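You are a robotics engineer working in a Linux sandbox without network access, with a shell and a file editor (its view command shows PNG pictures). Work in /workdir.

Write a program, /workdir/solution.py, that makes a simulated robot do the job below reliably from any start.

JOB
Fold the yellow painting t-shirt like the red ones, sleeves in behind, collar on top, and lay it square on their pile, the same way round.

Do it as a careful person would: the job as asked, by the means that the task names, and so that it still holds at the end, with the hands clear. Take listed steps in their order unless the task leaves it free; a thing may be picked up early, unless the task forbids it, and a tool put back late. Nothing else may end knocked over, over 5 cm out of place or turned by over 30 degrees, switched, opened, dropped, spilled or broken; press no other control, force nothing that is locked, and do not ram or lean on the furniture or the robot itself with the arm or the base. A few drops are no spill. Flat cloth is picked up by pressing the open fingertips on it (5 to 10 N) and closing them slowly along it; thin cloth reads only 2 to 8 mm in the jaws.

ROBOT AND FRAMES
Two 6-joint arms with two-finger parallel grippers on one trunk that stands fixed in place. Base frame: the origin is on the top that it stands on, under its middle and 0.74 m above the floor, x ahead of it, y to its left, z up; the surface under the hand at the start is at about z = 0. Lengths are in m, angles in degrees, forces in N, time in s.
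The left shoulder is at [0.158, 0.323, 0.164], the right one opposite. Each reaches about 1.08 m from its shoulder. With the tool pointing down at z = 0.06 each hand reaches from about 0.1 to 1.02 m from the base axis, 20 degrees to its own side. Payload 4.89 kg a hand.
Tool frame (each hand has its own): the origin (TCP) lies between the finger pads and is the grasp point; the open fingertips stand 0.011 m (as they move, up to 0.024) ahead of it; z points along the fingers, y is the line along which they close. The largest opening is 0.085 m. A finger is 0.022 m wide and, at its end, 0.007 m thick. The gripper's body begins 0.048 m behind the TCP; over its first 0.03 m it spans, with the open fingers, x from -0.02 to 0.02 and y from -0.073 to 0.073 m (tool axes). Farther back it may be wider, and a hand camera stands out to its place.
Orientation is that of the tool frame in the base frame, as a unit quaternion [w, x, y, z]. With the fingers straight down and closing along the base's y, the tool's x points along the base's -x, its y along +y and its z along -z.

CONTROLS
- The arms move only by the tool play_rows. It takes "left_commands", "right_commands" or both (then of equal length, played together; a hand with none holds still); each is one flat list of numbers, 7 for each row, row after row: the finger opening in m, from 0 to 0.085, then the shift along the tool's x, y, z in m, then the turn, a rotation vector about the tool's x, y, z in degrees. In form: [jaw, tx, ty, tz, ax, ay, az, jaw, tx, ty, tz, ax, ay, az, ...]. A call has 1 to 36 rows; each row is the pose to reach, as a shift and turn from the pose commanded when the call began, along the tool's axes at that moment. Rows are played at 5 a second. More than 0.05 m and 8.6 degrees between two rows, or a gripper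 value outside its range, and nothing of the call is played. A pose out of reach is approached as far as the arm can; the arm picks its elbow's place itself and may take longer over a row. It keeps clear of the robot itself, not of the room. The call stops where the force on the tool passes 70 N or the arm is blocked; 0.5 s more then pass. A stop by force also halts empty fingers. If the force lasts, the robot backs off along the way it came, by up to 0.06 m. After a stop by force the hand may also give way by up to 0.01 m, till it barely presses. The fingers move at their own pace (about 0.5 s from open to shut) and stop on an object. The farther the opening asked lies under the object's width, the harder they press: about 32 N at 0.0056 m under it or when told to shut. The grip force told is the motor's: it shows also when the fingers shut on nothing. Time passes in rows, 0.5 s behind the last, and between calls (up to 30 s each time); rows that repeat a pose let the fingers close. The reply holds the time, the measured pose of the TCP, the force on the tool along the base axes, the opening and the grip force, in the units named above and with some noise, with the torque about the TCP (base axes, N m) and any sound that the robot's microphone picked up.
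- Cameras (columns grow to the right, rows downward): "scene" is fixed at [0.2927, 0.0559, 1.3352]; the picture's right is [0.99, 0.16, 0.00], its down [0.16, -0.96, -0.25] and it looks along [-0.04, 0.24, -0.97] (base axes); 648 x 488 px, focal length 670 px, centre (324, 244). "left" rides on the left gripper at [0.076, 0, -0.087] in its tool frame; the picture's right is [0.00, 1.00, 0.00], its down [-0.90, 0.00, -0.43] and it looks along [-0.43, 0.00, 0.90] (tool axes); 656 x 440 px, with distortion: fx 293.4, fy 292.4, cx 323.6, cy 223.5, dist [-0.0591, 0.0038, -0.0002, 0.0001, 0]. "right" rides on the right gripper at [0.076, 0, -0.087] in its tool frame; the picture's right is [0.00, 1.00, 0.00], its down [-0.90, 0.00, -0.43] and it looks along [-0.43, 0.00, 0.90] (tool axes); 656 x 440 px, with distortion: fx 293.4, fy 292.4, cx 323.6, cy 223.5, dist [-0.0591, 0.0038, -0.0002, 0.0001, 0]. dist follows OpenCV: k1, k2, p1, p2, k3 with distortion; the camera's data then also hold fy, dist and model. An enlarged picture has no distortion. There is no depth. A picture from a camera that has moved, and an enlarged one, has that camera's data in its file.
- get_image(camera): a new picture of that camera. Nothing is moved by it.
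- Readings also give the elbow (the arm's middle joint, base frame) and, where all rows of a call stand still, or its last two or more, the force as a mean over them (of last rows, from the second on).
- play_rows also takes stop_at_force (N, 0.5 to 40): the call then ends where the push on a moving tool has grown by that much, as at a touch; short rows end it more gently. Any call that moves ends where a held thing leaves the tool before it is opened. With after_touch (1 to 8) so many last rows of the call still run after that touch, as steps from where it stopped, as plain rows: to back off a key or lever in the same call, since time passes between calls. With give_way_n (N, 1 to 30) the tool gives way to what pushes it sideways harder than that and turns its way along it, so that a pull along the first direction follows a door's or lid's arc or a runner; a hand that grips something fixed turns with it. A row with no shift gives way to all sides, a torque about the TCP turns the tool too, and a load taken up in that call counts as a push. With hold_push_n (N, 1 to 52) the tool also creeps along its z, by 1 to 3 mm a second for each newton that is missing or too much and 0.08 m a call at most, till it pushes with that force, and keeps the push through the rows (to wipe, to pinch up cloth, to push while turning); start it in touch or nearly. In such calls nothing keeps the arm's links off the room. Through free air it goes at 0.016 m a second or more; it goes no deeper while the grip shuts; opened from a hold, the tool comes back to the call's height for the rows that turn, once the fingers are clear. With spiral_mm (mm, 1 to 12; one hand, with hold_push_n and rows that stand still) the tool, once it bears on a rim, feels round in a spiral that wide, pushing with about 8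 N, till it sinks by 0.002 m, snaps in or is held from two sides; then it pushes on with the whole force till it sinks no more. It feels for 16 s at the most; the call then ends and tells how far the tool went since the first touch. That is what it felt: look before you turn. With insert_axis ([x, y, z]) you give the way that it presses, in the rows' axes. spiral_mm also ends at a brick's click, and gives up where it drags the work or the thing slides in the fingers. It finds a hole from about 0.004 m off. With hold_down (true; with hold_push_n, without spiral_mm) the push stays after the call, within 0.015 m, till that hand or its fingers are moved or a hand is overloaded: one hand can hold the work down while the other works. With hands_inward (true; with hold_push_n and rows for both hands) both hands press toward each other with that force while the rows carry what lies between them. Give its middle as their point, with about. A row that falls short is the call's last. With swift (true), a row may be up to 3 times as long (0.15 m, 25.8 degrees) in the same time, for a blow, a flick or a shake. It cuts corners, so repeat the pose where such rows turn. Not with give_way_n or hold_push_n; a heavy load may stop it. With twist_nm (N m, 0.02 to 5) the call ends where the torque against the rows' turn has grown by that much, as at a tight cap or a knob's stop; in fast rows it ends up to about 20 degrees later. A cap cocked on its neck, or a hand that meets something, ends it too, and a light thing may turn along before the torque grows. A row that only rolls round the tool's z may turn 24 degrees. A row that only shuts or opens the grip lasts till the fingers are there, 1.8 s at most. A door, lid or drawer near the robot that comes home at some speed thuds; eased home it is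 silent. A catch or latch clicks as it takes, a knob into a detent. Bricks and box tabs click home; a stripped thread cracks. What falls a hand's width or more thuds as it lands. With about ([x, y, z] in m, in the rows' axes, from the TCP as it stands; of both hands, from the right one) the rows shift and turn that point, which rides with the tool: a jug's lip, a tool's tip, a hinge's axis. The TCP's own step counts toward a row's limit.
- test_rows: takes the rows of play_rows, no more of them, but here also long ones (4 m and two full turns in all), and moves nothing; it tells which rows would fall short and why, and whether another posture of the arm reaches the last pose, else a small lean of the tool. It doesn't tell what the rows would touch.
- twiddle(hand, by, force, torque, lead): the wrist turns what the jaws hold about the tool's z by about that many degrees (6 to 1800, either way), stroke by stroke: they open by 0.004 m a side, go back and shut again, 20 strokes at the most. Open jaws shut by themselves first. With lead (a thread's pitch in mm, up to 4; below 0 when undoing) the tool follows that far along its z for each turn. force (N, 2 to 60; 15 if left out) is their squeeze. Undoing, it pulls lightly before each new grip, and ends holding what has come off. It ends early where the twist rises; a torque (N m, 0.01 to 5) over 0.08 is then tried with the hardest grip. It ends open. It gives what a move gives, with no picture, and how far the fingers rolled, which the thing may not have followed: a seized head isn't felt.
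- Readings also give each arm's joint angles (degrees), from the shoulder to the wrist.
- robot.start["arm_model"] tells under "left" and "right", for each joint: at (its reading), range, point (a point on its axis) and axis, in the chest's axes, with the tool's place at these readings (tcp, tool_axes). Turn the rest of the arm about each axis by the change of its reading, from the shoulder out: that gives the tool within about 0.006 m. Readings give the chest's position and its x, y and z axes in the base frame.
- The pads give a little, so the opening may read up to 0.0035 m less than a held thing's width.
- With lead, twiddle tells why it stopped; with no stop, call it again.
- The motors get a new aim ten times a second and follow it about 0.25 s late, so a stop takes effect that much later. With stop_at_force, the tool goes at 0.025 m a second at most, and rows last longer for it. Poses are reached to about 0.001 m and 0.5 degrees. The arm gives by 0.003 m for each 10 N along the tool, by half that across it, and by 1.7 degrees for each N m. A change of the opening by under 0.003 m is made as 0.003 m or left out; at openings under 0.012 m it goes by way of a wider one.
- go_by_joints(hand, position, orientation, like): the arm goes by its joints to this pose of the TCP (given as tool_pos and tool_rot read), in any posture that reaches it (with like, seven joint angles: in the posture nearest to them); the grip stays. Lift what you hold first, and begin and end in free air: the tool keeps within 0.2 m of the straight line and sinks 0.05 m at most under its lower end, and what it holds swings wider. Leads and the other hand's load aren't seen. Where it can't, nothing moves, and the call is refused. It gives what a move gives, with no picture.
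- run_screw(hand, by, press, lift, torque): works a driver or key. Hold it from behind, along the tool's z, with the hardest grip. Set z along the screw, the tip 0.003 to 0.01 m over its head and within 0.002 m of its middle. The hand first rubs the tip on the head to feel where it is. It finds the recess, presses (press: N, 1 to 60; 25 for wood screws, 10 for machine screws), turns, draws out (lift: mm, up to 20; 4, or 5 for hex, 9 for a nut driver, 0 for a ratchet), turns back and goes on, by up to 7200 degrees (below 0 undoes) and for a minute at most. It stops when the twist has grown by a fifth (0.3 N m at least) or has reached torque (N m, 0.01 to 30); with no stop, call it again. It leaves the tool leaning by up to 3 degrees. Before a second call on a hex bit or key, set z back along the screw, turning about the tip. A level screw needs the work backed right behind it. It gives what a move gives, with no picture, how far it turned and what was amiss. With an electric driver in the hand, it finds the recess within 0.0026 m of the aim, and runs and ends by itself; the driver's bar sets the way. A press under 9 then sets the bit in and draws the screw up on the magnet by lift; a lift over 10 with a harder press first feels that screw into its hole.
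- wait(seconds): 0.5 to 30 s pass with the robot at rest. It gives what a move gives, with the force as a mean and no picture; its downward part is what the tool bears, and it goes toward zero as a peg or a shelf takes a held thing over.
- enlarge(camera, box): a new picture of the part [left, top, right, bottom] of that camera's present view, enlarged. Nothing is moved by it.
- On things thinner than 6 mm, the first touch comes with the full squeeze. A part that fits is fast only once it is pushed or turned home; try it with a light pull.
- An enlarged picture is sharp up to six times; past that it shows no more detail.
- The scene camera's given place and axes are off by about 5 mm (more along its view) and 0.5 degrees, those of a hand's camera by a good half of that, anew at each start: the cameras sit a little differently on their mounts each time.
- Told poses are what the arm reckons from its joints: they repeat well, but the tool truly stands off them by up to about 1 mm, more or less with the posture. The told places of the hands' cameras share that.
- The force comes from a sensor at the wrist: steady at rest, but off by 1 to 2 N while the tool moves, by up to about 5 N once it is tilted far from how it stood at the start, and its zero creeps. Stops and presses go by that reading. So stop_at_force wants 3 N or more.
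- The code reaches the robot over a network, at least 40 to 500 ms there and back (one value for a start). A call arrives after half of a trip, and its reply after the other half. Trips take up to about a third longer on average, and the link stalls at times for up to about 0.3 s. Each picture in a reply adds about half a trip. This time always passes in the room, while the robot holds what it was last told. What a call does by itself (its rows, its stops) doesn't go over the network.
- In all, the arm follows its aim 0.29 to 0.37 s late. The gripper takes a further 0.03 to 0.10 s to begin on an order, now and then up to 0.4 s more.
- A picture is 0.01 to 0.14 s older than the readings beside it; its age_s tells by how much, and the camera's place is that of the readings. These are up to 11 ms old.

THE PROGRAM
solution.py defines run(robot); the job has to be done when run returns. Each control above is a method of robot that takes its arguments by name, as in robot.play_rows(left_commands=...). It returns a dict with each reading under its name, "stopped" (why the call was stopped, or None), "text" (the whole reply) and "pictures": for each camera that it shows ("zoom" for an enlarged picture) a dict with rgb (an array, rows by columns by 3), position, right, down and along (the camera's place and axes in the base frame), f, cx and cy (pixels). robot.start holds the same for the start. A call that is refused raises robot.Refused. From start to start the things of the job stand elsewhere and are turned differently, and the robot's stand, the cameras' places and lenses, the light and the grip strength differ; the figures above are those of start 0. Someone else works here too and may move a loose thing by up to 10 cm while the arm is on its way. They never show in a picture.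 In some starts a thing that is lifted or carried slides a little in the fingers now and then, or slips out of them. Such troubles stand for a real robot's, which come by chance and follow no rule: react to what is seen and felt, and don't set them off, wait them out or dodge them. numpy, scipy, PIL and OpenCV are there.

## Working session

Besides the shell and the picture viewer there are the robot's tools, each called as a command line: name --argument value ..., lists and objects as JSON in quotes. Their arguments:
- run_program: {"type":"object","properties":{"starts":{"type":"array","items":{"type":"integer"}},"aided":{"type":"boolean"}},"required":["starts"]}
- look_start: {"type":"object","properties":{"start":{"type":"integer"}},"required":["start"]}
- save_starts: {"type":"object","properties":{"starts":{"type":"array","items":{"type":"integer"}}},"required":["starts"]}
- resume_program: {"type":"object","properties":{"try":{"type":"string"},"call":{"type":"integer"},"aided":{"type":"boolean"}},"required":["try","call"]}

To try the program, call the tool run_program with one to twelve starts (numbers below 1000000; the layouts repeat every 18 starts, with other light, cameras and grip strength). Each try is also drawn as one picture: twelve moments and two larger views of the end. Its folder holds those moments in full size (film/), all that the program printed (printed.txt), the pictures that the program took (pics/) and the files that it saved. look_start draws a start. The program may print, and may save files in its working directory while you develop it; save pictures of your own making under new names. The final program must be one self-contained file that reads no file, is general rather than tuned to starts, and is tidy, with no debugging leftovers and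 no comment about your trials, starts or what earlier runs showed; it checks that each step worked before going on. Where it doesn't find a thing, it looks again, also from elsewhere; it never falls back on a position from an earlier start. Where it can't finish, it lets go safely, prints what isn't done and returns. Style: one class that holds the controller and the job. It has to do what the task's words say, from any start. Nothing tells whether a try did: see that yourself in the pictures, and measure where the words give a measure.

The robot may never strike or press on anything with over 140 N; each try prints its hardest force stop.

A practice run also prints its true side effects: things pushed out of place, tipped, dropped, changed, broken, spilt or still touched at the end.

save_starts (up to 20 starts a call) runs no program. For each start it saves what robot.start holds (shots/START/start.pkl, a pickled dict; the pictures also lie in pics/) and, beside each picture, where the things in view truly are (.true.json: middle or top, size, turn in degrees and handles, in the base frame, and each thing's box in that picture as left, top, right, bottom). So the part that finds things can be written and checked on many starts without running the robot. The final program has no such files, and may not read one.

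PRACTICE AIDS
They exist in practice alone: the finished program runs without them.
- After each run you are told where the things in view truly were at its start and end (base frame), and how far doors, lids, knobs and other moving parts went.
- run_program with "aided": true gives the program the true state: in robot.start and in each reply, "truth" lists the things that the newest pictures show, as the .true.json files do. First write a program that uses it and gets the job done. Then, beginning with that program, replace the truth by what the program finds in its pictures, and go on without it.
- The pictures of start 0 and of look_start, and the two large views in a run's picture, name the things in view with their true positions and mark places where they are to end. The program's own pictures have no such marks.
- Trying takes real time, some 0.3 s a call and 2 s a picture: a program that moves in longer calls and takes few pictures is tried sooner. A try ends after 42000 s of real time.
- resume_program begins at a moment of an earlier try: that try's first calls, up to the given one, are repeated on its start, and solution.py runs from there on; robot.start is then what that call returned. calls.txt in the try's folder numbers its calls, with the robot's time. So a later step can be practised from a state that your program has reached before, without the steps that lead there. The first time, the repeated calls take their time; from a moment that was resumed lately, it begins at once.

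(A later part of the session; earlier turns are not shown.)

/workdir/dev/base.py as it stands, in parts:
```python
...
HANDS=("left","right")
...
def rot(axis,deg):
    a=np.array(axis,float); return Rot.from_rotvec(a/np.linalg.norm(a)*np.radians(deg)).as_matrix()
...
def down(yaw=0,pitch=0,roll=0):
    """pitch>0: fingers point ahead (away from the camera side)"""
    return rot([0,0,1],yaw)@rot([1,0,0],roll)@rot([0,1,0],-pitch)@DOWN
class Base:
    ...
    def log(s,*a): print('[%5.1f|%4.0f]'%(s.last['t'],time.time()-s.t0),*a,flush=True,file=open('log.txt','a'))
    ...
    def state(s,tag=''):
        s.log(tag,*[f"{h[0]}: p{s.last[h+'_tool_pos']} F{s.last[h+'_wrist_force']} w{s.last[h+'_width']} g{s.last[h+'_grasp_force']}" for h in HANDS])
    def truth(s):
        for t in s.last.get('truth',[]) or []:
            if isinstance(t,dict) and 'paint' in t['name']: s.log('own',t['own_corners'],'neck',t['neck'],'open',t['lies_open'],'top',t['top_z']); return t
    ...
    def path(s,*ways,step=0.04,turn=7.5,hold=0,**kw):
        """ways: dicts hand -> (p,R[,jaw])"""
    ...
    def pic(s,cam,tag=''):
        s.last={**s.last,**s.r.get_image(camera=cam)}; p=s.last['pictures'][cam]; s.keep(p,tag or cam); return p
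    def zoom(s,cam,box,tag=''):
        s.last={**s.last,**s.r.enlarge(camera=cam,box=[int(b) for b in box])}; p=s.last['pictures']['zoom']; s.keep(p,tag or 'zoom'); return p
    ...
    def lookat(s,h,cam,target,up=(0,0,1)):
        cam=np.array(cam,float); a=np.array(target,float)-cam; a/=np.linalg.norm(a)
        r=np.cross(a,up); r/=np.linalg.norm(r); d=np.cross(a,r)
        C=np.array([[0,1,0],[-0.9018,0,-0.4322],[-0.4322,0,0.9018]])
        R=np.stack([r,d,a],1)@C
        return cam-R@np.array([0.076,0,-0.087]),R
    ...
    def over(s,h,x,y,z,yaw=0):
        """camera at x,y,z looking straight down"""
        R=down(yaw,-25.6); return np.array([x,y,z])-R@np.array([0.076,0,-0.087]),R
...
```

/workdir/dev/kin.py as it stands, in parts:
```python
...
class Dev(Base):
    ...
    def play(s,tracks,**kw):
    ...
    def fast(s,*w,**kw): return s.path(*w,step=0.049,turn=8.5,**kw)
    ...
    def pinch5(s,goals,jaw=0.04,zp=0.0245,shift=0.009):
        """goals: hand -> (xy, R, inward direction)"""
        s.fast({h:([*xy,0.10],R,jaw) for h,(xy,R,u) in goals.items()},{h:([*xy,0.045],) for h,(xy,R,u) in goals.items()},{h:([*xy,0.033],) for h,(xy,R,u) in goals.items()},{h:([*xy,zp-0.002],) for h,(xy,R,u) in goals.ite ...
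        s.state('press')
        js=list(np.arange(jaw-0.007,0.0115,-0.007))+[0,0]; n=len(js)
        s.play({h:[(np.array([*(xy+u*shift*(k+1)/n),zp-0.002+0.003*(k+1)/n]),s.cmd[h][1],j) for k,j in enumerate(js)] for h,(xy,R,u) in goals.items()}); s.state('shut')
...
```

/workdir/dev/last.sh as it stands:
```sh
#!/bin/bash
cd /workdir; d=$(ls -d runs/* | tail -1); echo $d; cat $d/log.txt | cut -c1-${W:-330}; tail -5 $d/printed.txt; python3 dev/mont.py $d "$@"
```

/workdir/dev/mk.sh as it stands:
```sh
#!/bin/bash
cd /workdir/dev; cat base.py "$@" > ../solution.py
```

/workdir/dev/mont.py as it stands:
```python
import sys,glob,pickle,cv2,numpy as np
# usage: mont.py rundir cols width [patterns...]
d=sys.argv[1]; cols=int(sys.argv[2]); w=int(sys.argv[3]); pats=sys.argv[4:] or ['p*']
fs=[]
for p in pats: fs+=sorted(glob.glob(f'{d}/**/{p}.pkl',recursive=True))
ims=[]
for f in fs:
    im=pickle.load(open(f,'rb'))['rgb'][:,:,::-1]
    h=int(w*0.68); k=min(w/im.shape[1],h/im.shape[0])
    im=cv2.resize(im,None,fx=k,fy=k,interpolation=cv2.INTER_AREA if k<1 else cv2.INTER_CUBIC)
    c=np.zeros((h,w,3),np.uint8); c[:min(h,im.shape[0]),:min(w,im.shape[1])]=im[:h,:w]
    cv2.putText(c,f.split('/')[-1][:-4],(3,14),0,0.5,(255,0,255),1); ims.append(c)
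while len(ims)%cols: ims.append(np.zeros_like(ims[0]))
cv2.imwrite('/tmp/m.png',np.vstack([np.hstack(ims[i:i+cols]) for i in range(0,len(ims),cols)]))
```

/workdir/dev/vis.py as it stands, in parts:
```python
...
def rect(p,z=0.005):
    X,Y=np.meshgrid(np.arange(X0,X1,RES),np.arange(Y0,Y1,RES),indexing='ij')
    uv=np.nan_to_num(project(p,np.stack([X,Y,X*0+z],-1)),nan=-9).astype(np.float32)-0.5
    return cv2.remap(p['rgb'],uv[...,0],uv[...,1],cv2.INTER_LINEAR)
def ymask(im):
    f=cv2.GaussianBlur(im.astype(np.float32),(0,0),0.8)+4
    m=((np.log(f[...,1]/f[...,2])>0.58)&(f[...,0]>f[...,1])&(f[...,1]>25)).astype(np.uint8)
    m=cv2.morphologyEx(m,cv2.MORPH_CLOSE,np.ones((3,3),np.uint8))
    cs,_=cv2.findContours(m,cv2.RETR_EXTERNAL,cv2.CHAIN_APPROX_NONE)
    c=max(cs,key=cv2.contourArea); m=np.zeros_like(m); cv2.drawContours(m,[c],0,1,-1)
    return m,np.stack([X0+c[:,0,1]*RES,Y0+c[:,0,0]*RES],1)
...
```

View /tmp/m.png

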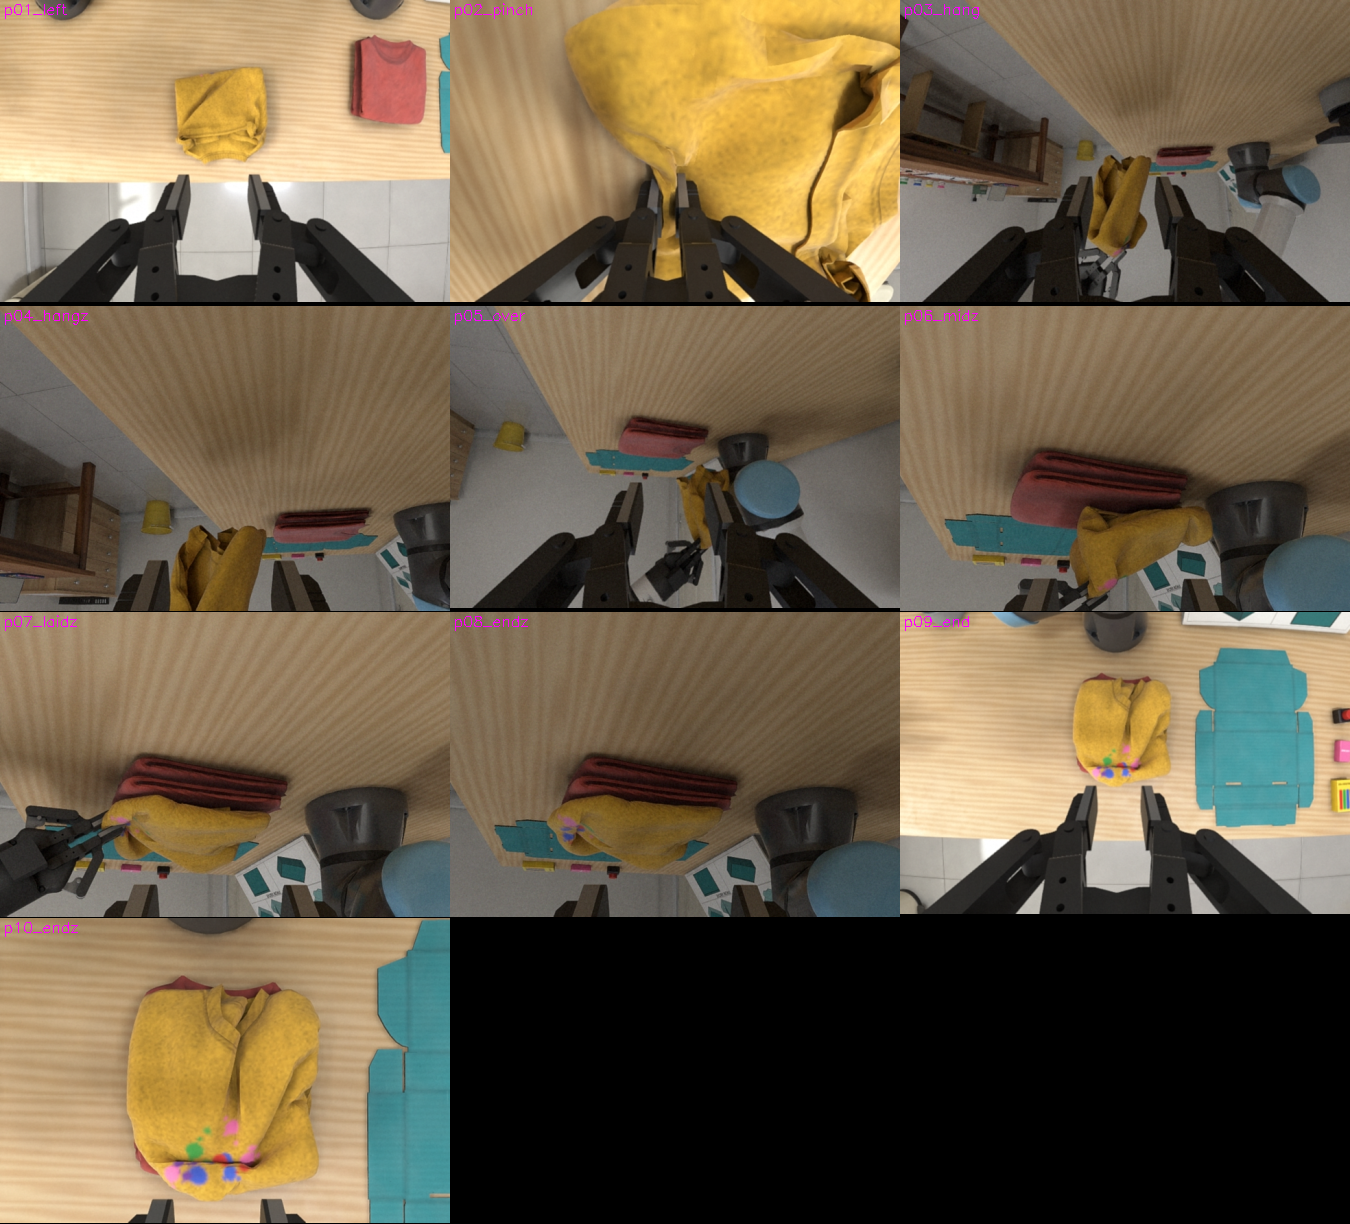

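```bash
cd /workdir/dev; cat > e9.py <<'EOF'
def run(robot):
    s=Dev(robot); s.state(); s.jaw={h:0.04 for h in HANDS}
    p=s.pic('left'); m,c=ymask(rect(p,0.012))
    K={'left':c[np.argmax(c@[-1,1])],'right':c[np.argmax(c@[-1,-1])]}; s.log(K)
    S={'left':1,'right':-1}
    s.fast({'left':([0.45,0.2,0.25],down(-90)),'right':([0.42,-0.25,0.2],down(90))})
    G={h:K[h]+[0.008,-S[h]*0.02] for h in HANDS}; w=np.linalg.norm(G['left']-G['right'])/2
    s.pinch5({h:(G[h],down(-90*S[h]),np.array([1.,0])) for h in HANDS},jaw=0.047,zp=0.0245,shift=0.009); s.pic('left','pinch')
    def tip(x,y,z,pitch,yaw=0,roll=0):
        o={}
        for h in HANDS:
            Z=rot([0,0,1],yaw); R=Z@rot([0,1,0],-pitch)@rot([1,0,0],-S[h]*roll)@down(-90*S[h]); o[h]=(np.array([x,y,z])+Z@[0,S[h]*w,0]-0.02*R[:,2],R)
        return o
    s.fast(tip(0.37,0,0.08,0,5),tip(0.44,0,0.18,-20),tip(0.47,0.03,0.3,-45),hold=2); s.state('hang')
    C=np.array([0.31,0.433]); u=np.array([0.996,-0.087])
    def at(a,h,pitch): return tip(*(C+u*(a-0.1145)),0.042+h,pitch,-5)
    s.fast(tip(0.4,0.35,0.3,-55),at(-0.015,0.23,-55),hold=3); s.state('over'); s.pic('scene','over')
    s.path(at(0,0.19,-55),at(0.1,0.1,-55),step=0.025); s.pic('left','mid')
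    s.path(at(0.19,0.03,-60),at(0.215,0.017,-65),step=0.025); s.state('laid'); s.pic('left','laid')
    s.play({h:[(s.cmd[h][0]+[a,0,b],s.cmd[h][1],0.03) for a,b in((0,0.002),(0,0.004),(0.015,0.004),(0.035,0.008),(0.05,0.04),(0.05,0.08))] for h in HANDS})
    s.fast({'right':s.lookat('right',[0.42,0.05,0.2],[0.3,0.43,0.0],up=(0,0,-1))})
    s.fast({'left':s.over('left',0.4,0.433,0.45)}); s.zoom('right',[200,90,460,280],'endz'); s.zoom('left',[200,50,450,270],'endz'); s.truth()
EOF
./mk.sh vis.py kin.py e9.py;  python3 mock.py 0.5 -0.0 0.4 0 0.42 -0.42 0.2 70 /workdir/runs/011_start0/p08_packet.pkl
```

```text
[  5.4|   0] press l: p[0.3, 0.078, 0.0225] F[0, 0, 0] w0.005 g0 r: p[0.324, -0.088, 0.0225] F[0, 0, 0] w0.005 g0
[  7.5|   0] shut l: p[0.309, 0.078, 0.0255] F[0, 0, 0] w0.005 g0 r: p[0.333, -0.088, 0.0255] F[0, 0, 0] w0.005 g0
[ 10.2|   0] hang l: p[0.4841, 0.1139, 0.3141] F[0, 0, 0] w0.005 g0 r: p[0.4841, -0.0539, 0.3141] F[0, 0, 0] w0.005 g0
Traceback (most recent call last):
  File "/workdir/dev/mock.py", line 34, in <module>
    try: G['run'](m)
         ~~~~~~~~^^^
  File "/workdir/solution.py", line 238, in run
    s.fast(tip(0.4,0.35,0.3,-55),at(-0.015,0.23,-55),hold=3); s.state('over'); s.pic('scene','over')
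    ~~~~~~^^^^^^^^^^^^^^^^^^^^^^^^^^^^^^^^^^^^^^^^^^^^^^^^^^
  File "/workdir/solution.py", line 185, in fast
    def fast(s,*w,**kw): return s.path(*w,step=0.049,turn=8.5,**kw)
                                ~~~~~~^^^^^^^^^^^^^^^^^^^^^^^^^^^^^
  File "/workdir/solution.py", line 67, in path
    return s.play(tr,**kw)
           ~~~~~~^^^^^^^^^
  File "/workdir/solution.py", line 164, in play
    if q1 is None: raise Exception(f'{h} out of reach at {p}')
                   ^^^^^^^^^^^^^^^^^^^^^^^^^^^^^^^^^^^^^^^^^^^
Exception: right out of reach at [0.43574278 0.17470845 0.31223456]
```

```bash
cd /workdir/dev; cat > e9.py <<'EOF'
def run(robot):
    s=Dev(robot); s.state(); s.jaw={h:0.04 for h in HANDS}
    p=s.pic('left'); m,c=ymask(rect(p,0.012))
    K={'left':c[np.argmax(c@[-1,1])],'right':c[np.argmax(c@[-1,-1])]}; s.log(K)
    S={'left':1,'right':-1}
    s.fast({'left':([0.45,0.2,0.25],down(0)),'right':([0.42,-0.25,0.2],down(0))})
    G={}
    for h in HANDS:
        x=K[h][0]+0.025; k=c[np.abs(c[:,0]-x)<0.003]; G[h]=k[np.argmax(k[:,1]*S[h])]-[0,S[h]*0.008]
    w=np.linalg.norm(G['left']-G['right'])/2-0.009; s.log(G,w)
    s.pinch5({h:(G[h],down(0),np.array([0,-S[h]])) for h in HANDS},jaw=0.047,zp=0.0245,shift=0.009); s.pic('left','pinch')
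    def tip(x,y,z,roll,yaw=0,tilt=45):
        o={}
        for h in HANDS:
            Z=rot([0,0,1],yaw); R=Z@rot([1,0,0],-S[h]*tilt)@down(0)@rot([0,0,1],-S[h]*roll); o[h]=(np.array([x,y,z])+Z@[0,S[h]*(w+0.002),0]-0.02*R[:,2],R)
        return o
    s.fast(tip(0.38,0,0.06,15,5,20),tip(0.46,0,0.16,45,0,35),tip(0.5,0.03,0.3,90),hold=2); s.state('hang')
    C=np.array([0.31,0.433]); u=np.array([0.996,-0.087])
    def at(a,h,roll,tilt=45): return tip(*(C+u*(a-0.1145)),0.042+h,roll,-5,tilt)
    s.fast(tip(0.45,0.42,0.3,90),at(-0.015,0.225,90),hold=3); s.state('over'); s.pic('scene','over')
    s.path(at(0,0.18,95),at(0.1,0.1,130),step=0.025); s.pic('left','mid')
    s.path(at(0.18,0.035,170,50),at(0.20,0.017,180,55),step=0.025); s.state('laid'); s.pic('left','laid')
    s.play({h:[(s.cmd[h][0]+[0,S[h]*a,b],s.cmd[h][1],0.03) for a,b in((0,0.002),(0,0.004),(0.015,0.004),(0.035,0.008),(0.05,0.04),(0.05,0.08))] for h in HANDS})
    s.fast({'right':([0.42,0.05,0.2],)}); s.zoom('scene',[200,0,450,200],'endz')
    s.fast({'left':([0.45,0.5,0.3],down(-90))},{'left':s.over('left',0.42,0.433,0.45,-90)});  s.zoom('left',[170,90,450,340],'endz'); s.truth()
EOF
./mk.sh vis.py kin.py e9.py;  python3 mock.py 0.5 -0.0 0.4 0 0.42 -0.42 0.2 70 /workdir/runs/011_start0/p08_packet.pkl; python3 -c "
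import pickle;s=pickle.load(open('/workdir/shots/0/start.pkl','rb'));print(s['arm_model'])"
```

```text
[  7.1|   0] shut l: p[0.32, 0.085, 0.0255] F[0, 0, 0] w0.005 g0 r: p[0.34, -0.095, 0.0255] F[0, 0, 0] w0.005 g0
[ 11.2|   0] hang l: p[0.5, 0.1366, 0.3141] F[0, 0, 0] w0.005 g0 r: p[0.5, -0.0766, 0.3141] F[0, 0, 0] w0.005 g0
[ 15.5|   0] over l: p[0.1903, 0.5505, 0.2811] F[0, 0, 0] w0.005 g0 r: p[0.1717, 0.338, 0.2811] F[0, 0, 0] w0.005 g0

{'left': {'at': [-45.16, -7.68, 0.0, 106.67, 99.12, 90.04, -45.2], 'range': [[-170.0, 170.0], [-95.0, 112.0], [0.0, 0.0], [2.0, 164.0], [-66.0, 273.0], [-170.0, 170.0], [-175.0, 175.0]], 'point': [[0.06, 0.42, 0.0], [0.1578, 0.3227, 0.0], [0.1578, 0.3227, 0.0], [0.0249, 0.3748, 0.4212], [0.298, 0.6493, 0.3599], [0.388, 0.5598, 0.3599], [0.4586, 0.6309, 0.2602]], 'axis': [[0.0, 0.0, -1.0], [-0.709, 0.7052, 0.0], [0.0, 0.0, 0.0], [-0.709, 0.7052, 0.0], [0.709, -0.7052, 0.0], [0.7052, 0.709, 0.0022], [-0.0011, -0.0021, 1.0]], 'slides': [False, False, False, False, False, False, False], 'tcp': [0.4588, 0.6312, 0.1181], 'tool_axes': [[-1.0, 0.0007, -0.0011], [0.0007, 1.0, 0.0021], [0.0011, 0.0021, -1.0]]}, 'right': {'at': [44.03, 11.31, 0.0, 76.16, 87.49, 90.02, 43.93], 'range': [[-170.0, 170.0], [-95.0, 112.0], [0.0, 0.0], [2.0, 164.0], [-66.0, 273.0], [-170.0, 170.0], [-175.0, 175.0]], 'point': [[0.06, -0.42, 0.0], [-0.0359, -0.3208, 0.0], [-0.0359, -0.3208, 0.0], [0.1151, -0.357, 0.4168], [0.3966, -0.0849, 0.4341], [0.3084, 0.0065, 0.4341], [0.3803, 0.076, 0.3341]], 'axis': [[0.0, 0.0, 1.0], [-0.695, 0.719, 0.0], [0.0, 0.0, 0.0], [-0.695, 0.719, 0.0], [0.695, -0.719, 0.0], [-0.719, -0.695, -0.0004], [0.0005, 0.0, -1.0]], 'slides': [False, False, False, False, False, False, False], 'tcp': [0.3804, 0.076, 0.1921], 'tool_axes': [[-1.0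, -0.0018, -0.0005], [-0.0018, 1.0, 0.0], [0.0005, 0.0, -1.0]]}}Traceback (most recent call last):
  File "/workdir/dev/mock.py", line 34, in <module>
    try: G['run'](m)
         ~~~~~~~~^^^
  File "/workdir/solution.py", line 242, in run
    s.path(at(0,0.18,95),at(0.1,0.1,130),step=0.025); s.pic('left','mid')
    ~~~~~~^^^^^^^^^^^^^^^^^^^^^^^^^^^^^^^^^^^^^^^^^^
  File "/workdir/solution.py", line 67, in path
    return s.play(tr,**kw)
           ~~~~~~^^^^^^^^^
  File "/workdir/solution.py", line 176, in play
    ok=Base.play(s,tracks,**kw)
  File "/workdir/solution.py", line 38, in play
    s.last=s.r.play_rows(**args,**kw)
           ~~~~~~~~~~~~~^^^^^^^^^^^^^
  File "/workdir/dev/mock.py", line 26, in play_rows
    assert (s.q[h]>s.arm[h].range[:,0]).all() and (s.q[h]<s.arm[h].range[:,1]).all(),(h,s.q[h])
           ^^^^^^^^^^^^^^^^^^^^^^^^^^^^^^^^^^^^^^^^^^^^^^^^^^^^^^^^^^^^^^^^^^^^^^^^^
AssertionError: ('right', array([ 64.68507969,  26.02117051,  98.20796386, 167.38966893,
        75.78743895, 176.16815707]))
```

```bash
cd /workdir/dev; python3 - <<'EOF'
t=open('e9.py').read()
t=t.replace("s.fast({'left':([0.45,0.2,0.25],down(0)),'right':([0.42,-0.25,0.2],down(0))})","s.fast({'left':([0.45,0.15,0.3],down(-90)),'right':([0.42,-0.3,0.2],down(120))},{'left':([0.4,0.2,0.25],down(-180)),'right':([0.4,-0.2,0.2],down(180))})")
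t=t.replace("(G[h],down(0),","(G[h],down(180),").replace("@down(0)@rot","@down(180)@rot")
open('e9.py','w').write(t)
EOF
./mk.sh vis.py kin.py e9.py;  python3 mock.py 0.5 -0.0 0.4 0 0.42 -0.42 0.2 70 /workdir/runs/011_start0/p08_packet.pkl
```

```text
[  7.6|   0] press l: p[0.32, 0.094, 0.0225] F[0, 0, 0] w0.005 g0 r: p[0.34, -0.104, 0.0225] F[0, 0, 0] w0.005 g0
[  9.7|   0] shut l: p[0.32, 0.085, 0.0255] F[0, 0, 0] w0.005 g0 r: p[0.34, -0.095, 0.0255] F[0, 0, 0] w0.005 g0
[ 13.8|   0] hang l: p[0.5, 0.1366, 0.3141] F[0, 0, 0] w0.005 g0 r: p[0.5, -0.0766, 0.3141] F[0, 0, 0] w0.005 g0
Traceback (most recent call last):
  File "/workdir/dev/mock.py", line 34, in <module>
    try: G['run'](m)
         ~~~~~~~~^^^
  File "/workdir/solution.py", line 241, in run
    s.fast(tip(0.45,0.42,0.3,90),at(-0.015,0.225,90),hold=3); s.state('over'); s.pic('scene','over')
    ~~~~~~^^^^^^^^^^^^^^^^^^^^^^^^^^^^^^^^^^^^^^^^^^^^^^^^^^
  File "/workdir/solution.py", line 185, in fast
    def fast(s,*w,**kw): return s.path(*w,step=0.049,turn=8.5,**kw)
                                ~~~~~~^^^^^^^^^^^^^^^^^^^^^^^^^^^^^
  File "/workdir/solution.py", line 67, in path
    return s.play(tr,**kw)
           ~~~~~~^^^^^^^^^
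  File "/workdir/solution.py", line 176, in play
    ok=Base.play(s,tracks,**kw)
  File "/workdir/solution.py", line 38, in play
    s.last=s.r.play_rows(**args,**kw)
           ~~~~~~~~~~~~~^^^^^^^^^^^^^
  File "/workdir/dev/mock.py", line 26, in play_rows
    assert (s.q[h]>s.arm[h].range[:,0]).all() and (s.q[h]<s.arm[h].range[:,1]).all(),(h,s.q[h])
           ^^^^^^^^^^^^^^^^^^^^^^^^^^^^^^^^^^^^^^^^^^^^^^^^^^^^^^^^^^^^^^^^^^^^^^^^^
AssertionError: ('left', array([ -80.42526136,  -18.80170882,  114.36463341,   50.69089123,
         86.17506647, -176.17113   ]))
```

```bash
cd /workdir/dev; python3 - <<'EOF'
t=open('e9.py').read()
t=t.replace("s.fast({'left':([0.45,0.15,0.3],down(-90)),'right':([0.42,-0.3,0.2],down(120))},{'left':([0.4,0.2,0.25],down(-180)),'right':([0.4,-0.2,0.2],down(180))})","Y={'left':0,'right':180}; s.fast({'left':([0.4,0.2,0.25],down(0)),'right':([0.4,-0.2,0.2],down(180))})")
t=t.replace("(G[h],down(180),","(G[h],down(Y[h]),").replace("@down(180)@rot","@down(Y[h])@rot")
open('e9.py','w').write(t)
EOF
./mk.sh vis.py kin.py e9.py;  python3 mock.py 0.5 -0.0 0.4 0 0.42 -0.42 0.2 70 /workdir/runs/011_start0/p08_packet.pkl
```

```text
[ 12.0|   0] hang l: p[0.5, 0.1366, 0.3141] F[0, 0, 0] w0.005 g0 r: p[0.5, -0.0766, 0.3141] F[0, 0, 0] w0.005 g0
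[ 16.3|   0] over l: p[0.1903, 0.5505, 0.2811] F[0, 0, 0] w0.005 g0 r: p[0.1717, 0.338, 0.2811] F[0, 0, 0] w0.005 g0
[ 20.9|   0] laid l: p[0.4046, 0.534, 0.0705] F[0, 0, 0] w0.005 g0 r: p[0.3857, 0.3171, 0.0705] F[0, 0, 0] w0.005 g0
Traceback (most recent call last):
  File "/workdir/dev/mock.py", line 34, in <module>
    try: G['run'](m)
         ~~~~~~~~^^^
  File "/workdir/solution.py", line 246, in run
    s.fast({'left':([0.45,0.5,0.3],down(-90))},{'left':s.over('left',0.42,0.433,0.45,-90)});  s.zoom('left',[170,90,450,340],'endz'); s.truth()
    ~~~~~~^^^^^^^^^^^^^^^^^^^^^^^^^^^^^^^^^^^^^^^^^^^^^^^^^^^^^^^^^^^^^^^^^^^^^^^^^^^^^^^^^
  File "/workdir/solution.py", line 185, in fast
    def fast(s,*w,**kw): return s.path(*w,step=0.049,turn=8.5,**kw)
                                ~~~~~~^^^^^^^^^^^^^^^^^^^^^^^^^^^^^
  File "/workdir/solution.py", line 67, in path
    return s.play(tr,**kw)
           ~~~~~~^^^^^^^^^
  File "/workdir/solution.py", line 176, in play
    ok=Base.play(s,tracks,**kw)
  File "/workdir/solution.py", line 38, in play
    s.last=s.r.play_rows(**args,**kw)
           ~~~~~~~~~~~~~^^^^^^^^^^^^^
  File "/workdir/dev/mock.py", line 26, in play_rows
    assert (s.q[h]>s.arm[h].range[:,0]).all() and (s.q[h]<s.arm[h].range[:,1]).all(),(h,s.q[h])
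           ^^^^^^^^^^^^^^^^^^^^^^^^^^^^^^^^^^^^^^^^^^^^^^^^^^^^^^^^^^^^^^^^^^^^^^^^^
AssertionError: ('left', array([-51.22757607, -16.07724816, 119.23016407,  92.60858231,
        69.15193822, 182.93341707]))
```

```bash
cd /workdir/dev; python3 - <<'EOF'
t=open('e9.py').read()
t=t.replace("s.fast({'left':([0.45,0.5,0.3],down(-90))},{'left':s.over('left',0.42,0.433,0.45,-90)});  s.zoom('left',[170,90,450,340],'endz')","s.fast({'left':([0.45,0.5,0.3],down(90))},{'left':s.over('left',0.4,0.433,0.45,0)});  s.zoom('left',[200,50,450,270],'endz')")
open('e9.py','w').write(t)
EOF
./mk.sh vis.py kin.py e9.py;  python3 mock.py 0.5 -0.0 0.4 0 0.42 -0.42 0.2 70 /workdir/runs/011_start0/p08_packet.pkl
```

```text
[ 12.0|   0] hang l: p[0.5, 0.1366, 0.3141] F[0, 0, 0] w0.005 g0 r: p[0.5, -0.0766, 0.3141] F[0, 0, 0] w0.005 g0
[ 16.3|   0] over l: p[0.1903, 0.5505, 0.2811] F[0, 0, 0] w0.005 g0 r: p[0.1717, 0.338, 0.2811] F[0, 0, 0] w0.005 g0
[ 20.9|   0] laid l: p[0.4046, 0.534, 0.0705] F[0, 0, 0] w0.005 g0 r: p[0.3857, 0.3171, 0.0705] F[0, 0, 0] w0.005 g0
```

resume_program --try "011_start0" --call 82 --aided true

```text
start 0: the program crashed; ended at 188 s after 7 calls; force stops 0; side effects: smock is still touched; picture: runs/013_start0/film.png
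truly, at the start (base frame, m): painting t-shirt middle [0.231, 0.147, 0.026], its own corners (two of the hem, then the upper outer ends) [[0.212, 0.146, 0.001], [0.266, 0.107, 0.001], [0.301, 0.082, 0.005], [0.141, 0.188, 0.001]], the middle of its top edge [0.277, 0.042, 0.001], 24% lying open; teal box left front ear middle [0.47, 0.622, 0.002], turned to -0.0 degrees (shut 90.0, open 0.0); teal box left side middle [0.382, 0.622, 0.002], turned to 0.0 degrees (shut 90.0, open 0.0); teal box front wall middle [0.468, 0.745, 0.002], turned to -0.0 degrees (shut 90.0, open 0.0); teal box wall top middle [0.493, 0.745, 0.002], turned to -0.0 degrees (shut 90.0, open 0.0); teal box inner wall middle [0.517, 0.745, 0.002], turned to 0.0 degrees (shut 90.0, open 0.0); teal box middle [0.382, 0.745, 0.002], turned 90.0 degrees; teal box left back ear middle [0.297, 0.622, 0.002], turned to 0.0 degrees (shut 90.0, open 0.0); teal box back wall middle [0.296, 0.745, 0.002], turned to -0.0 degrees (shut 90.0, open 0.0); folded red t-shirt middle [0.31, 0.433, 0.031], turned 85.0 degrees; teal box right front ear middle [0.47, 0.868, 0.002], turned to -0.0 degrees (shut 90.0, open 0.0); folded red t-shirt middle [0.3, 0.435, 0.01], turned 83.0 degrees; teal box left lid wing middle [0.213, 0.632, 0.002], turned to 0.0 degrees (shut 90.0, open 0.0); teal box right side middle [0.382, 0.868, 0.002], turned to 0.0 degrees (shut 90.0, open 0.0); teal box lid middle [0.216, 0.745, 0.002], turned to -0.0 degrees (shut 90.0, open 0.0); teal box right back ear middle [0.297, 0.868, 0.002], turned to 0.0 degrees (shut 90.0, open 0.0)
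truly, at the end (base frame, m): painting t-shirt middle [0.347, 0.436, 0.216], its own corners (two of the hem, then the upper outer ends) [[0.362, 0.32, 0.122], [0.373, 0.575, 0.149], [0.382, 0.474, 0.157], [0.358, 0.411, 0.175]], the middle of its top edge [0.353, 0.435, 0.098], 16% lying open; folded red t-shirt middle [0.31, 0.433, 0.031], turned 85.0 degrees; folded red t-shirt middle [0.3, 0.435, 0.01], turned 83.0 degrees; teal box left side middle [0.382, 0.622, 0.002], turned to 0.0 degrees (shut 90.0, open 0.0); teal box left back ear middle [0.297, 0.622, 0.002], turned to 0.0 degrees (shut 90.0, open 0.0); teal box left front ear middle [0.47, 0.622, 0.002], turned to -0.0 degrees (shut 90.0, open 0.0); teal box left lid wing middle [0.213, 0.632, 0.002], turned to 0.0 degrees (shut 90.0, open 0.0); teal box middle [0.382, 0.745, 0.002], turned 90.0 degrees; teal box back wall middle [0.296, 0.745, 0.002], turned to -0.0 degrees (shut 90.0, open 0.0); teal box lid middle [0.216, 0.745, 0.002], turned to -0.0 degrees (shut 90.0, open 0.0); teal box front wall middle [0.468, 0.745, 0.002], turned to -0.0 degrees (shut 90.0, open 0.0); teal box wall top middle [0.493, 0.745, 0.002], turned to -0.0 degrees (shut 90.0, open 0.0); teal box inner wall middle [0.517, 0.745, 0.002], turned to 0.0 degrees (shut 90.0, open 0.0); teal box lid flap middle [0.139, 0.745, 0.002], turned to 0.0 degrees (shut 90.0, open 0.0); teal box right side middle [0.382, 0.868, 0.002], turned to 0.0 degrees (shut 90.0, open 0.0); teal box right back ear middle [0.297, 0.868, 0.002], turned to 0.0 degrees (shut 90.0, open 0.0)
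truly, parts that move: teal box left front ear turns from 90 (shut) to 0 (open) degrees: -0 at the start, -0 to -0 on the way, -0 at the end; teal box left side turns from 90 (shut) to 0 (open) degrees: 0 at the start, 0 to 0 on the way, 0 at the end; teal box front wall turns from 90 (shut) to 0 (open) degrees: -0 at the start, -0 to -0 on the way, -0 at the end; teal box wall top turns from 90 (shut) to 0 (open) degrees: -0 at the start, -0 to -0 on the way, -0 at the end; teal box inner wall turns from 90 (shut) to 0 (open) degrees: 0 at the start, 0 to 0 on the way, 0 at the end; teal box left back ear turns from 90 (shut) to 0 (open) degrees: 0 at the start, 0 to 0 on the way, 0 at the end; teal box back wall turns from 90 (shut) to 0 (open) degrees: -0 at the start, -0 to -0 on the way, -0 at the end; teal box right front ear turns from 90 (shut) to 0 (open) degrees: -0 at the start, -0 to -0 on the way, -0 at the end
Traceback (most recent call last):
  File "solution.py", line 241, in run
    s.fast(tip(0.45,0.42,0.3,90),at(-0.015,0.225,90),hold=3); s.state('over'); s.pic('scene','over')
    ~~~~~~^^^^^^^^^^^^^^^^^^^^^^^^^^^^^^^^^^^^^^^^^^^^^^^^^^
  File "solution.py", line 185, in fast
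    def fast(s,*w,**kw): return s.path(*w,step=0.049,turn=8.5,**kw)
                                ~~~~~~^^^^^^^^^^^^^^^^^^^^^^^^^^^^^
  File "solution.py", line 67, in path
    return s.play(tr,**kw)
           ~~~~~~^^^^^^^^^
  File "solution.py", line 177, in play
    if not ok and 'stop_at_force' not in kw and 'blocked' in s.last['stopped']: raise Exception(s.last['stopped'])
                                                                                ^^^^^^^^^^^^^^^^^^^^^^^^^^^^^^^^^^
Exception: stopped in row 14 (left hand): the arm was blocked (arm near the other arm); the commanded pose is now the measured one
```

```bash
cd /workdir; W=200 dev/last.sh 3 450 'p*'
```

```text
runs/013_start0
[172.0|   0]  l: p[0.5294, -0.0015, 0.3891] F[-2.1, -0.1, -0.5] w0.04 g0.2 r: p[0.4198, -0.4193, 0.2001] F[-0.3, 0.4, 0.0] w0.0395 g0.2
[172.0|   1] {'left': array([0.292, 0.098]), 'right': array([ 0.318, -0.11 ])}
[175.6|   3] {'left': array([0.32 , 0.094]), 'right': array([ 0.342, -0.104])} 0.09060923651951162
[178.1|  13] press l: p[0.3204, 0.0918, 0.0259] F[-2.0, -1.1, 10.1] w0.0489 g3.0 r: p[0.3413, -0.103, 0.0273] F[-2.0, 2.5, 13.4] w0.0473 g3.6
[180.3|  53] shut l: p[0.322, 0.0838, 0.0298] F[-1.3, 2.2, 14.1] w0.0075 g20.4 r: p[0.3419, -0.0949, 0.0311] F[0.1, -0.9, 15.1] w0.0065 g14.0
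[184.6| 123] hang l: p[0.4996, 0.1358, 0.3137] F[0.8, -2.1, -1.2] w0.006 g14.9 r: p[0.5003, -0.0763, 0.3138] F[-1.4, 3.6, 0.6] w0.0039 g31.4
[187.9| 172] OFF right [ 0.159 -0.013  0.019] stops so far: 1 | stopped in row 14 (left hand): the arm was blocked (arm near the other arm); the commanded pose is now the measured one
[187.9| 172] OFF left [ 0.15  -0.014  0.017] stops so far: 1 | stopped in row 14 (left hand): the arm was blocked (arm near the other arm); the commanded pose is now the measured one
[187.9| 172] stopped: stopped in row 14 (left hand): the arm was blocked (arm near the other arm); the commanded
           ~~~~~~^^^^^^^^^
  File "solution.py", line 177, in play
    if not ok and 'stop_at_force' not in kw and 'blocked' in s.last['stopped']: raise Exception(s.last['stopped'])
                                                                                ^^^^^^^^^^^^^^^^^^^^^^^^^^^^^^^^^^
Exception: stopped in row 14 (left hand): the arm was blocked (arm near the other arm); the commanded pose is now the measured one
```

View /tmp/m.png

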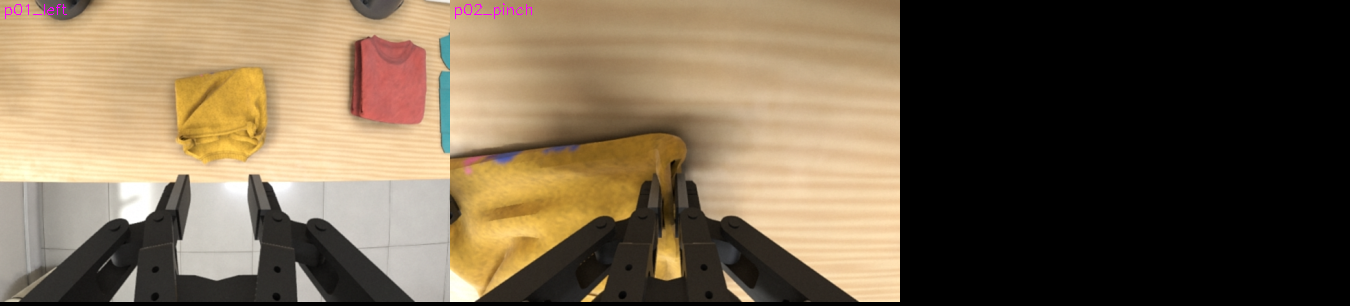

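View /workdir/runs/013_start0/film.png

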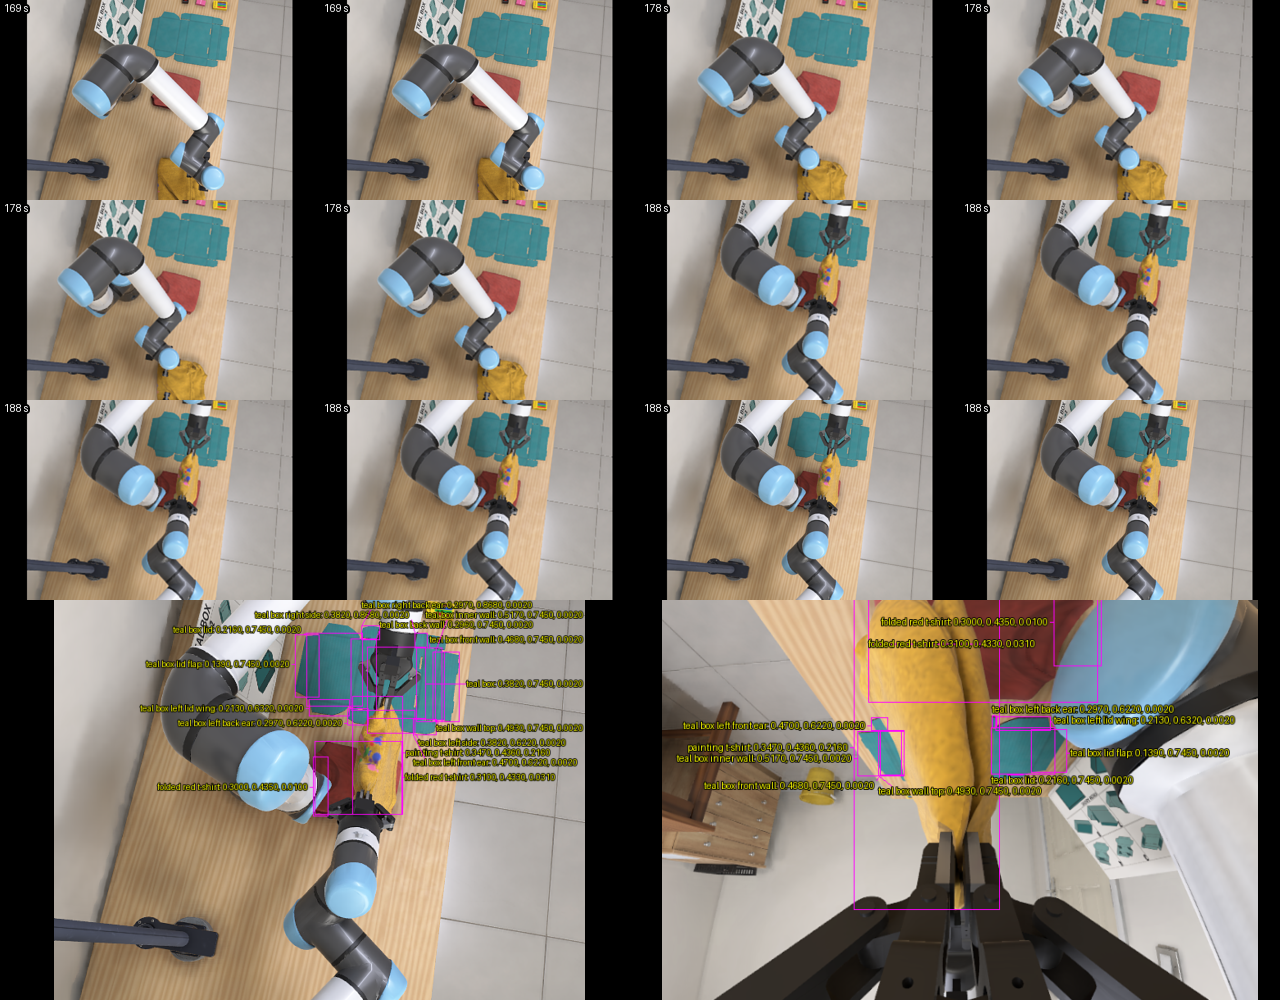

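```bash
cd /workdir; sed -n 44,62p runs/011_start0/calls.txt | cut -c1-120; cat dev/e7.py; head -12 runs/011_start0/log.txt | cut -c1-250; python3 - <<'EOF'
import json,glob
for i in range(18):
    seen={}
    for f in glob.glob(f'/workdir/shots/{i}/**/*.true.json',recursive=True):
        d=json.load(open(f)); d=d if isinstance(d,list) else d.get('things',d)
        for t in d:
            if 'red t' in t['name']: seen[tuple(t.get('middle',t.get('top')))]=t
    print(i,[(k,v.get('turn_deg',v.get('turn'))) for k,v in seen.items()])
print(t)
EOF
```

```text
44 85.7 s play_rows
45 89.2 s play_rows
46 89.3 s get_image
47 91.8 s play_rows
48 94.8 s play_rows
49 96.7 s play_rows
50 100.5 s play_rows
51 104.7 s play_rows
52 106.7 s play_rows
53 110.1 s play_rows
54 110.2 s get_image
55 110.3 s enlarge
56 114.2 s play_rows
57 116.2 s play_rows
58 118.3 s play_rows
59 120.3 s play_rows
60 123.3 s play_rows
61 125.2 s play_rows
62 127.2 s play_rows
def run(robot):
    s=Dev(robot); s.state(); s.jaw={h:0.04 for h in HANDS}
    p=s.pic('left'); m,c=ymask(rect(p))
    L=c[np.argmax(c@[1,0.6])]; R=c[np.argmax(c@[1,-0.6])]; e=(L-R)/np.linalg.norm(L-R); n=np.array([e[1],-e[0]])
    gl=L-0.013*n-0.016*e; gr=R-0.013*n+0.016*e
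    s.fast({'left':([0.44,0.15,0.25],down(-60))})
    s.pinch5({'left':(gl,down(yaw_out(e)),-n),'right':(gr,down(yaw_out(-e)),-n)})
    d=np.linalg.norm(gl-gr)+0.003
    s.fast({h:s.up(h,0.08) for h in HANDS},s.both(0.45,0.35,d),s.both(0.56,0.5,d),s.both(0.61,0.5,d),hold=1); s.state('up'); s.truth()
    s.fast(s.both(0.56,0.43,d),s.both(0.41,0.27,d),s.both(0.27,0.12,d),s.both(0.19,0.045,d),s.both(0.135,0.035,d)); s.state('laid')
    s.let({h:(-1,0) for h in HANDS})
    p,t=s.survey('flat',0.5); m,c=ymask(rect(p))
    own=np.array(t['own_corners'])[:,:2]; hem=own[:2].mean(0); ax=np.array(t['neck'][:2])-hem; ax/=np.linalg.norm(ax); e=np.array([-ax[1],ax[0]])
    def sleeves(c,lim):
        n=0
        for h,sg in(('left',1),('right',-1)):
            w=(c-hem)@e*sg; w[(c-hem)@ax<0.27]=0
            if w.max()<lim: continue
            k=c[w>w.max()-0.012].mean(0); g=k-0.01*e*sg; dist=(k-hem)@e*sg-0.095; s.log(h,g,dist); n+=1
            if h=='right': s.fast({'left':s.up('left',0.05)},{'left':([0.42,0.35,0.2],down(-30)),'right':([*g,0.15],down(yaw_out(-ax)))})
            s.pinch5({h:(g,down(yaw_out(-ax)),-e*sg)})
            s.path(*s.arc2({h:(k-(2*dist-0.04)*e*sg,dist*0.6,down(yaw_out(-ax)))}),step=0.04); s.let({h:-e*sg})
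        return n
    sleeves(c,0.1)
    p,t=s.survey('sleeves',0.5); m,c=ymask(rect(p))
    G={};T={}
    for h,sg in(('left',1),('right',-1)):
        k=c[np.argmax((c-hem)@(e*sg-ax))]; g=k+0.018*ax-0.012*e*sg; dist=(k-hem)@e*sg-0.095; s.log(h,g,dist)
        R=rot([*ax,0],-12*sg)@down(yaw_out(-ax))
        G[h]=(g,down(yaw_out(-ax)),-e*sg); T[h]=(g-(2*dist-0.04)*e*sg,dist*0.55,rot([*ax,0],-20*sg)@down(yaw_out(-ax)))
    s.fast({'left':([0.35,0.2,0.2],down(0))})
    s.pinch5(G); s.path(*s.arc2(T)); s.state('hemfold'); s.let({'left':(0,0),'right':(0,0)},jaw=0.03)
    s.fast({'left':([0.25,0.15,0.15],),'right':([0.25,-0.15,0.15],)})
    p,t=s.survey('sides',0.5); m,c=ymask(rect(p))
    if sleeves(c,0.115): p,t=s.survey('fixed',0.5); m,c=ymask(rect(p))
    G={};T={}; top=((c-hem)@ax).max()
    for h,sg in(('left',1),('right',-1)):
        k=c[np.argmax((c-hem)@(e*sg-ax))]; g=k+0.015*ax-0.02*e*sg; s0=(k-hem)@ax; dist=top-0.229-s0; s.log(h,g,dist)
        G[h]=(g,down(yaw_out(e*sg)),ax); T[h]=(g+(2*dist-0.055)*ax,dist*0.7,down(yaw_out(e*sg)))
    s.fast({'left':([0.35,0.15,0.2],down(-60))})
    s.pinch5(G); s.path(*s.arc2(T,0.055)); s.state('fold'); s.let({h:ax for h in HANDS})
    p,t=s.survey('packet',0.5)
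[ 89.2|   0]  l: p[0.4717, 0.0001, 0.3886] F[-1.5, -0.1, -0.4] w0.0403 g0.2 r: p[0.4211, -0.4499, 0.2496] F[0.1, 0.4, -0.5] w0.04 g0.2
[ 94.8|  12] press l: p[0.4362, 0.0857, 0.0243] F[0.0, 1.2, 5.1] w0.0408 g0.8 r: p[0.4009, -0.1849, 0.0244] F[-0.6, -0.2, 8.4] w0.0403 g1.2
[ 96.7|  39] shut l: p[0.4281, 0.0869, 0.0267] F[0.9, 0.6, 2.9] w0.0031 g26.7 r: p[0.3927, -0.1835, 0.0264] F[1.9, -0.6, 6.5] w0.0031 g32.3
[100.5|  89] up l: p[0.6106, 0.1374, 0.4992] F[-0.4, 0.4, 0.2] w0.0031 g25.6 r: p[0.6124, -0.1384, 0.4986] F[-0.4, 0.0, -0.7] w0.0031 g31.9
[100.5|  89] own [[0.614, -0.152, 0.482], [0.611, 0.151, 0.479], [0.632, 0.165, 0.139], [0.638, -0.166, 0.146]] neck [0.618, 0.007, 0.074] open 0.13 top 0.496
[104.7| 144] laid l: p[0.1338, 0.1386, 0.0363] F[0.7, 0.5, -0.1] w0.0031 g26.4 r: p[0.1365, -0.1368, 0.0342] F[0.3, 0.8, 0.9] w0.0031 g32.1
[110.1| 168] own [[0.107, -0.145, 0.019], [0.117, 0.145, 0.018], [0.452, 0.207, 0.016], [0.419, -0.199, 0.003]] neck [0.522, 0.013, 0.002] open 0.92 top 0.029
[110.1| 168] left [0.41597545 0.19546844] 0.10073684944207628
[114.2| 188] press l: p[0.4154, 0.1951, 0.0257] F[-1.5, -0.8, 9.1] w0.0377 g1.8 r: p[0.4202, -0.4203, 0.2001] F[0.2, 0.2, -0.2] w0.0403 g0.2
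[116.2| 219] shut l: p[0.4158, 0.1872, 0.0281] F[-0.2, 2.2, 6.0] w0.0031 g31.4 r: p[0.4202, -0.4204, 0.2001] F[0.1, 0.3, 0.0] w0.0403 g0.1
[120.3| 267] right [ 0.41263045 -0.20411029] 0.1285351590402442
[125.2| 280] press l: p[0.4196, 0.3498, 0.2001] F[0.5, -0.4, 0.2] w0.0403 g0.1 r: p[0.4142, -0.2038, 0.0251] F[-2.3, 1.3, 10.4] w0.0411 g1.9Traceback (most recent call last):
  File "<stdin>", line 7, in <module>
TypeError: 'NoneType' object is not iterable
```

```bash
cd /workdir; find shots/0 -type f; head -c 1500 $(find shots/0 -name '*scene*.true.json')
```

```text
shots/0/start.pkl
shots/0/pics/000_scene.png
shots/0/pics/000_left.json
shots/0/pics/000_left.png
shots/0/pics/000_scene.json
shots/0/pics/000_scene.true.json
shots/0/pics/000_right.true.json
shots/0/pics/000_right.png
shots/0/pics/000_left.true.json
shots/0/pics/000_right.json
{"time_s": 0.0, "things": [{"name": "painting t-shirt", "centre": [0.231, 0.147, 0.026], "corners": [[0.347, 0.159, 0.005], [0.257, 0.244, 0.031], [0.104, 0.191, 0.007], [0.244, 0.033, 0.008]], "top_z": 0.073, "own_corners": [[0.212, 0.146, 0.001], [0.266, 0.107, 0.001], [0.301, 0.082, 0.005], [0.141, 0.188, 0.001]], "lies_open": 0.24, "neck": [0.277, 0.042, 0.001], "box": [242, 306, 361, 422]}, {"name": "teal box left front ear", "centre": [0.47, 0.622, 0.002], "handles": [[0.491, 0.631, 0.002]], "moves": "turns", "axis": [0.0, -1.0, 0.0], "pivot": [0.443, 0.621, 0.002], "now": -0.0, "shut_open": [90.0, 0.0], "box": [438, 145, 466, 164]}, {"name": "teal box left side", "centre": [0.382, 0.622, 0.002], "moves": "turns", "axis": [-1.0, 0.0, 0.0], "pivot": [0.382, 0.643, 0.002], "now": 0.0, "shut_open": [90.0, 0.0], "box": [380, 134, 440, 162]}, {"name": "teal box front wall", "centre": [0.468, 0.745, 0.002], "moves": "turns", "axis":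 [0.0, -1.0, 0.0], "pivot": [0.446, 0.745, 0.002], "now": -0.0, "shut_open": [90.0, 0.0], "box": [442, 69, 472, 148]}, {"name": "teal box wall top", "centre": [0.493, 0.745, 0.002], "moves": "turns", "axis": [0.0, -1.0, 0.0], "pivot": [0.489, 0.745, 0.002], "now": -0.0, "shut_open": [90.0, 0.0], "box": [462, 70, 473, 146]}, {"name": "teal box inner wall", "centre": [0.517, 0.745, 0.002], "handles": [[0.53, 0.745, 0.002]], "moves": "turns", "axis": [0.0, -1.0, 0.0], "pivot": [0.496, 0.745, 0.002], "now": 0.0, "shut_open": [90.0, 0.0], "box": [465, 8
```

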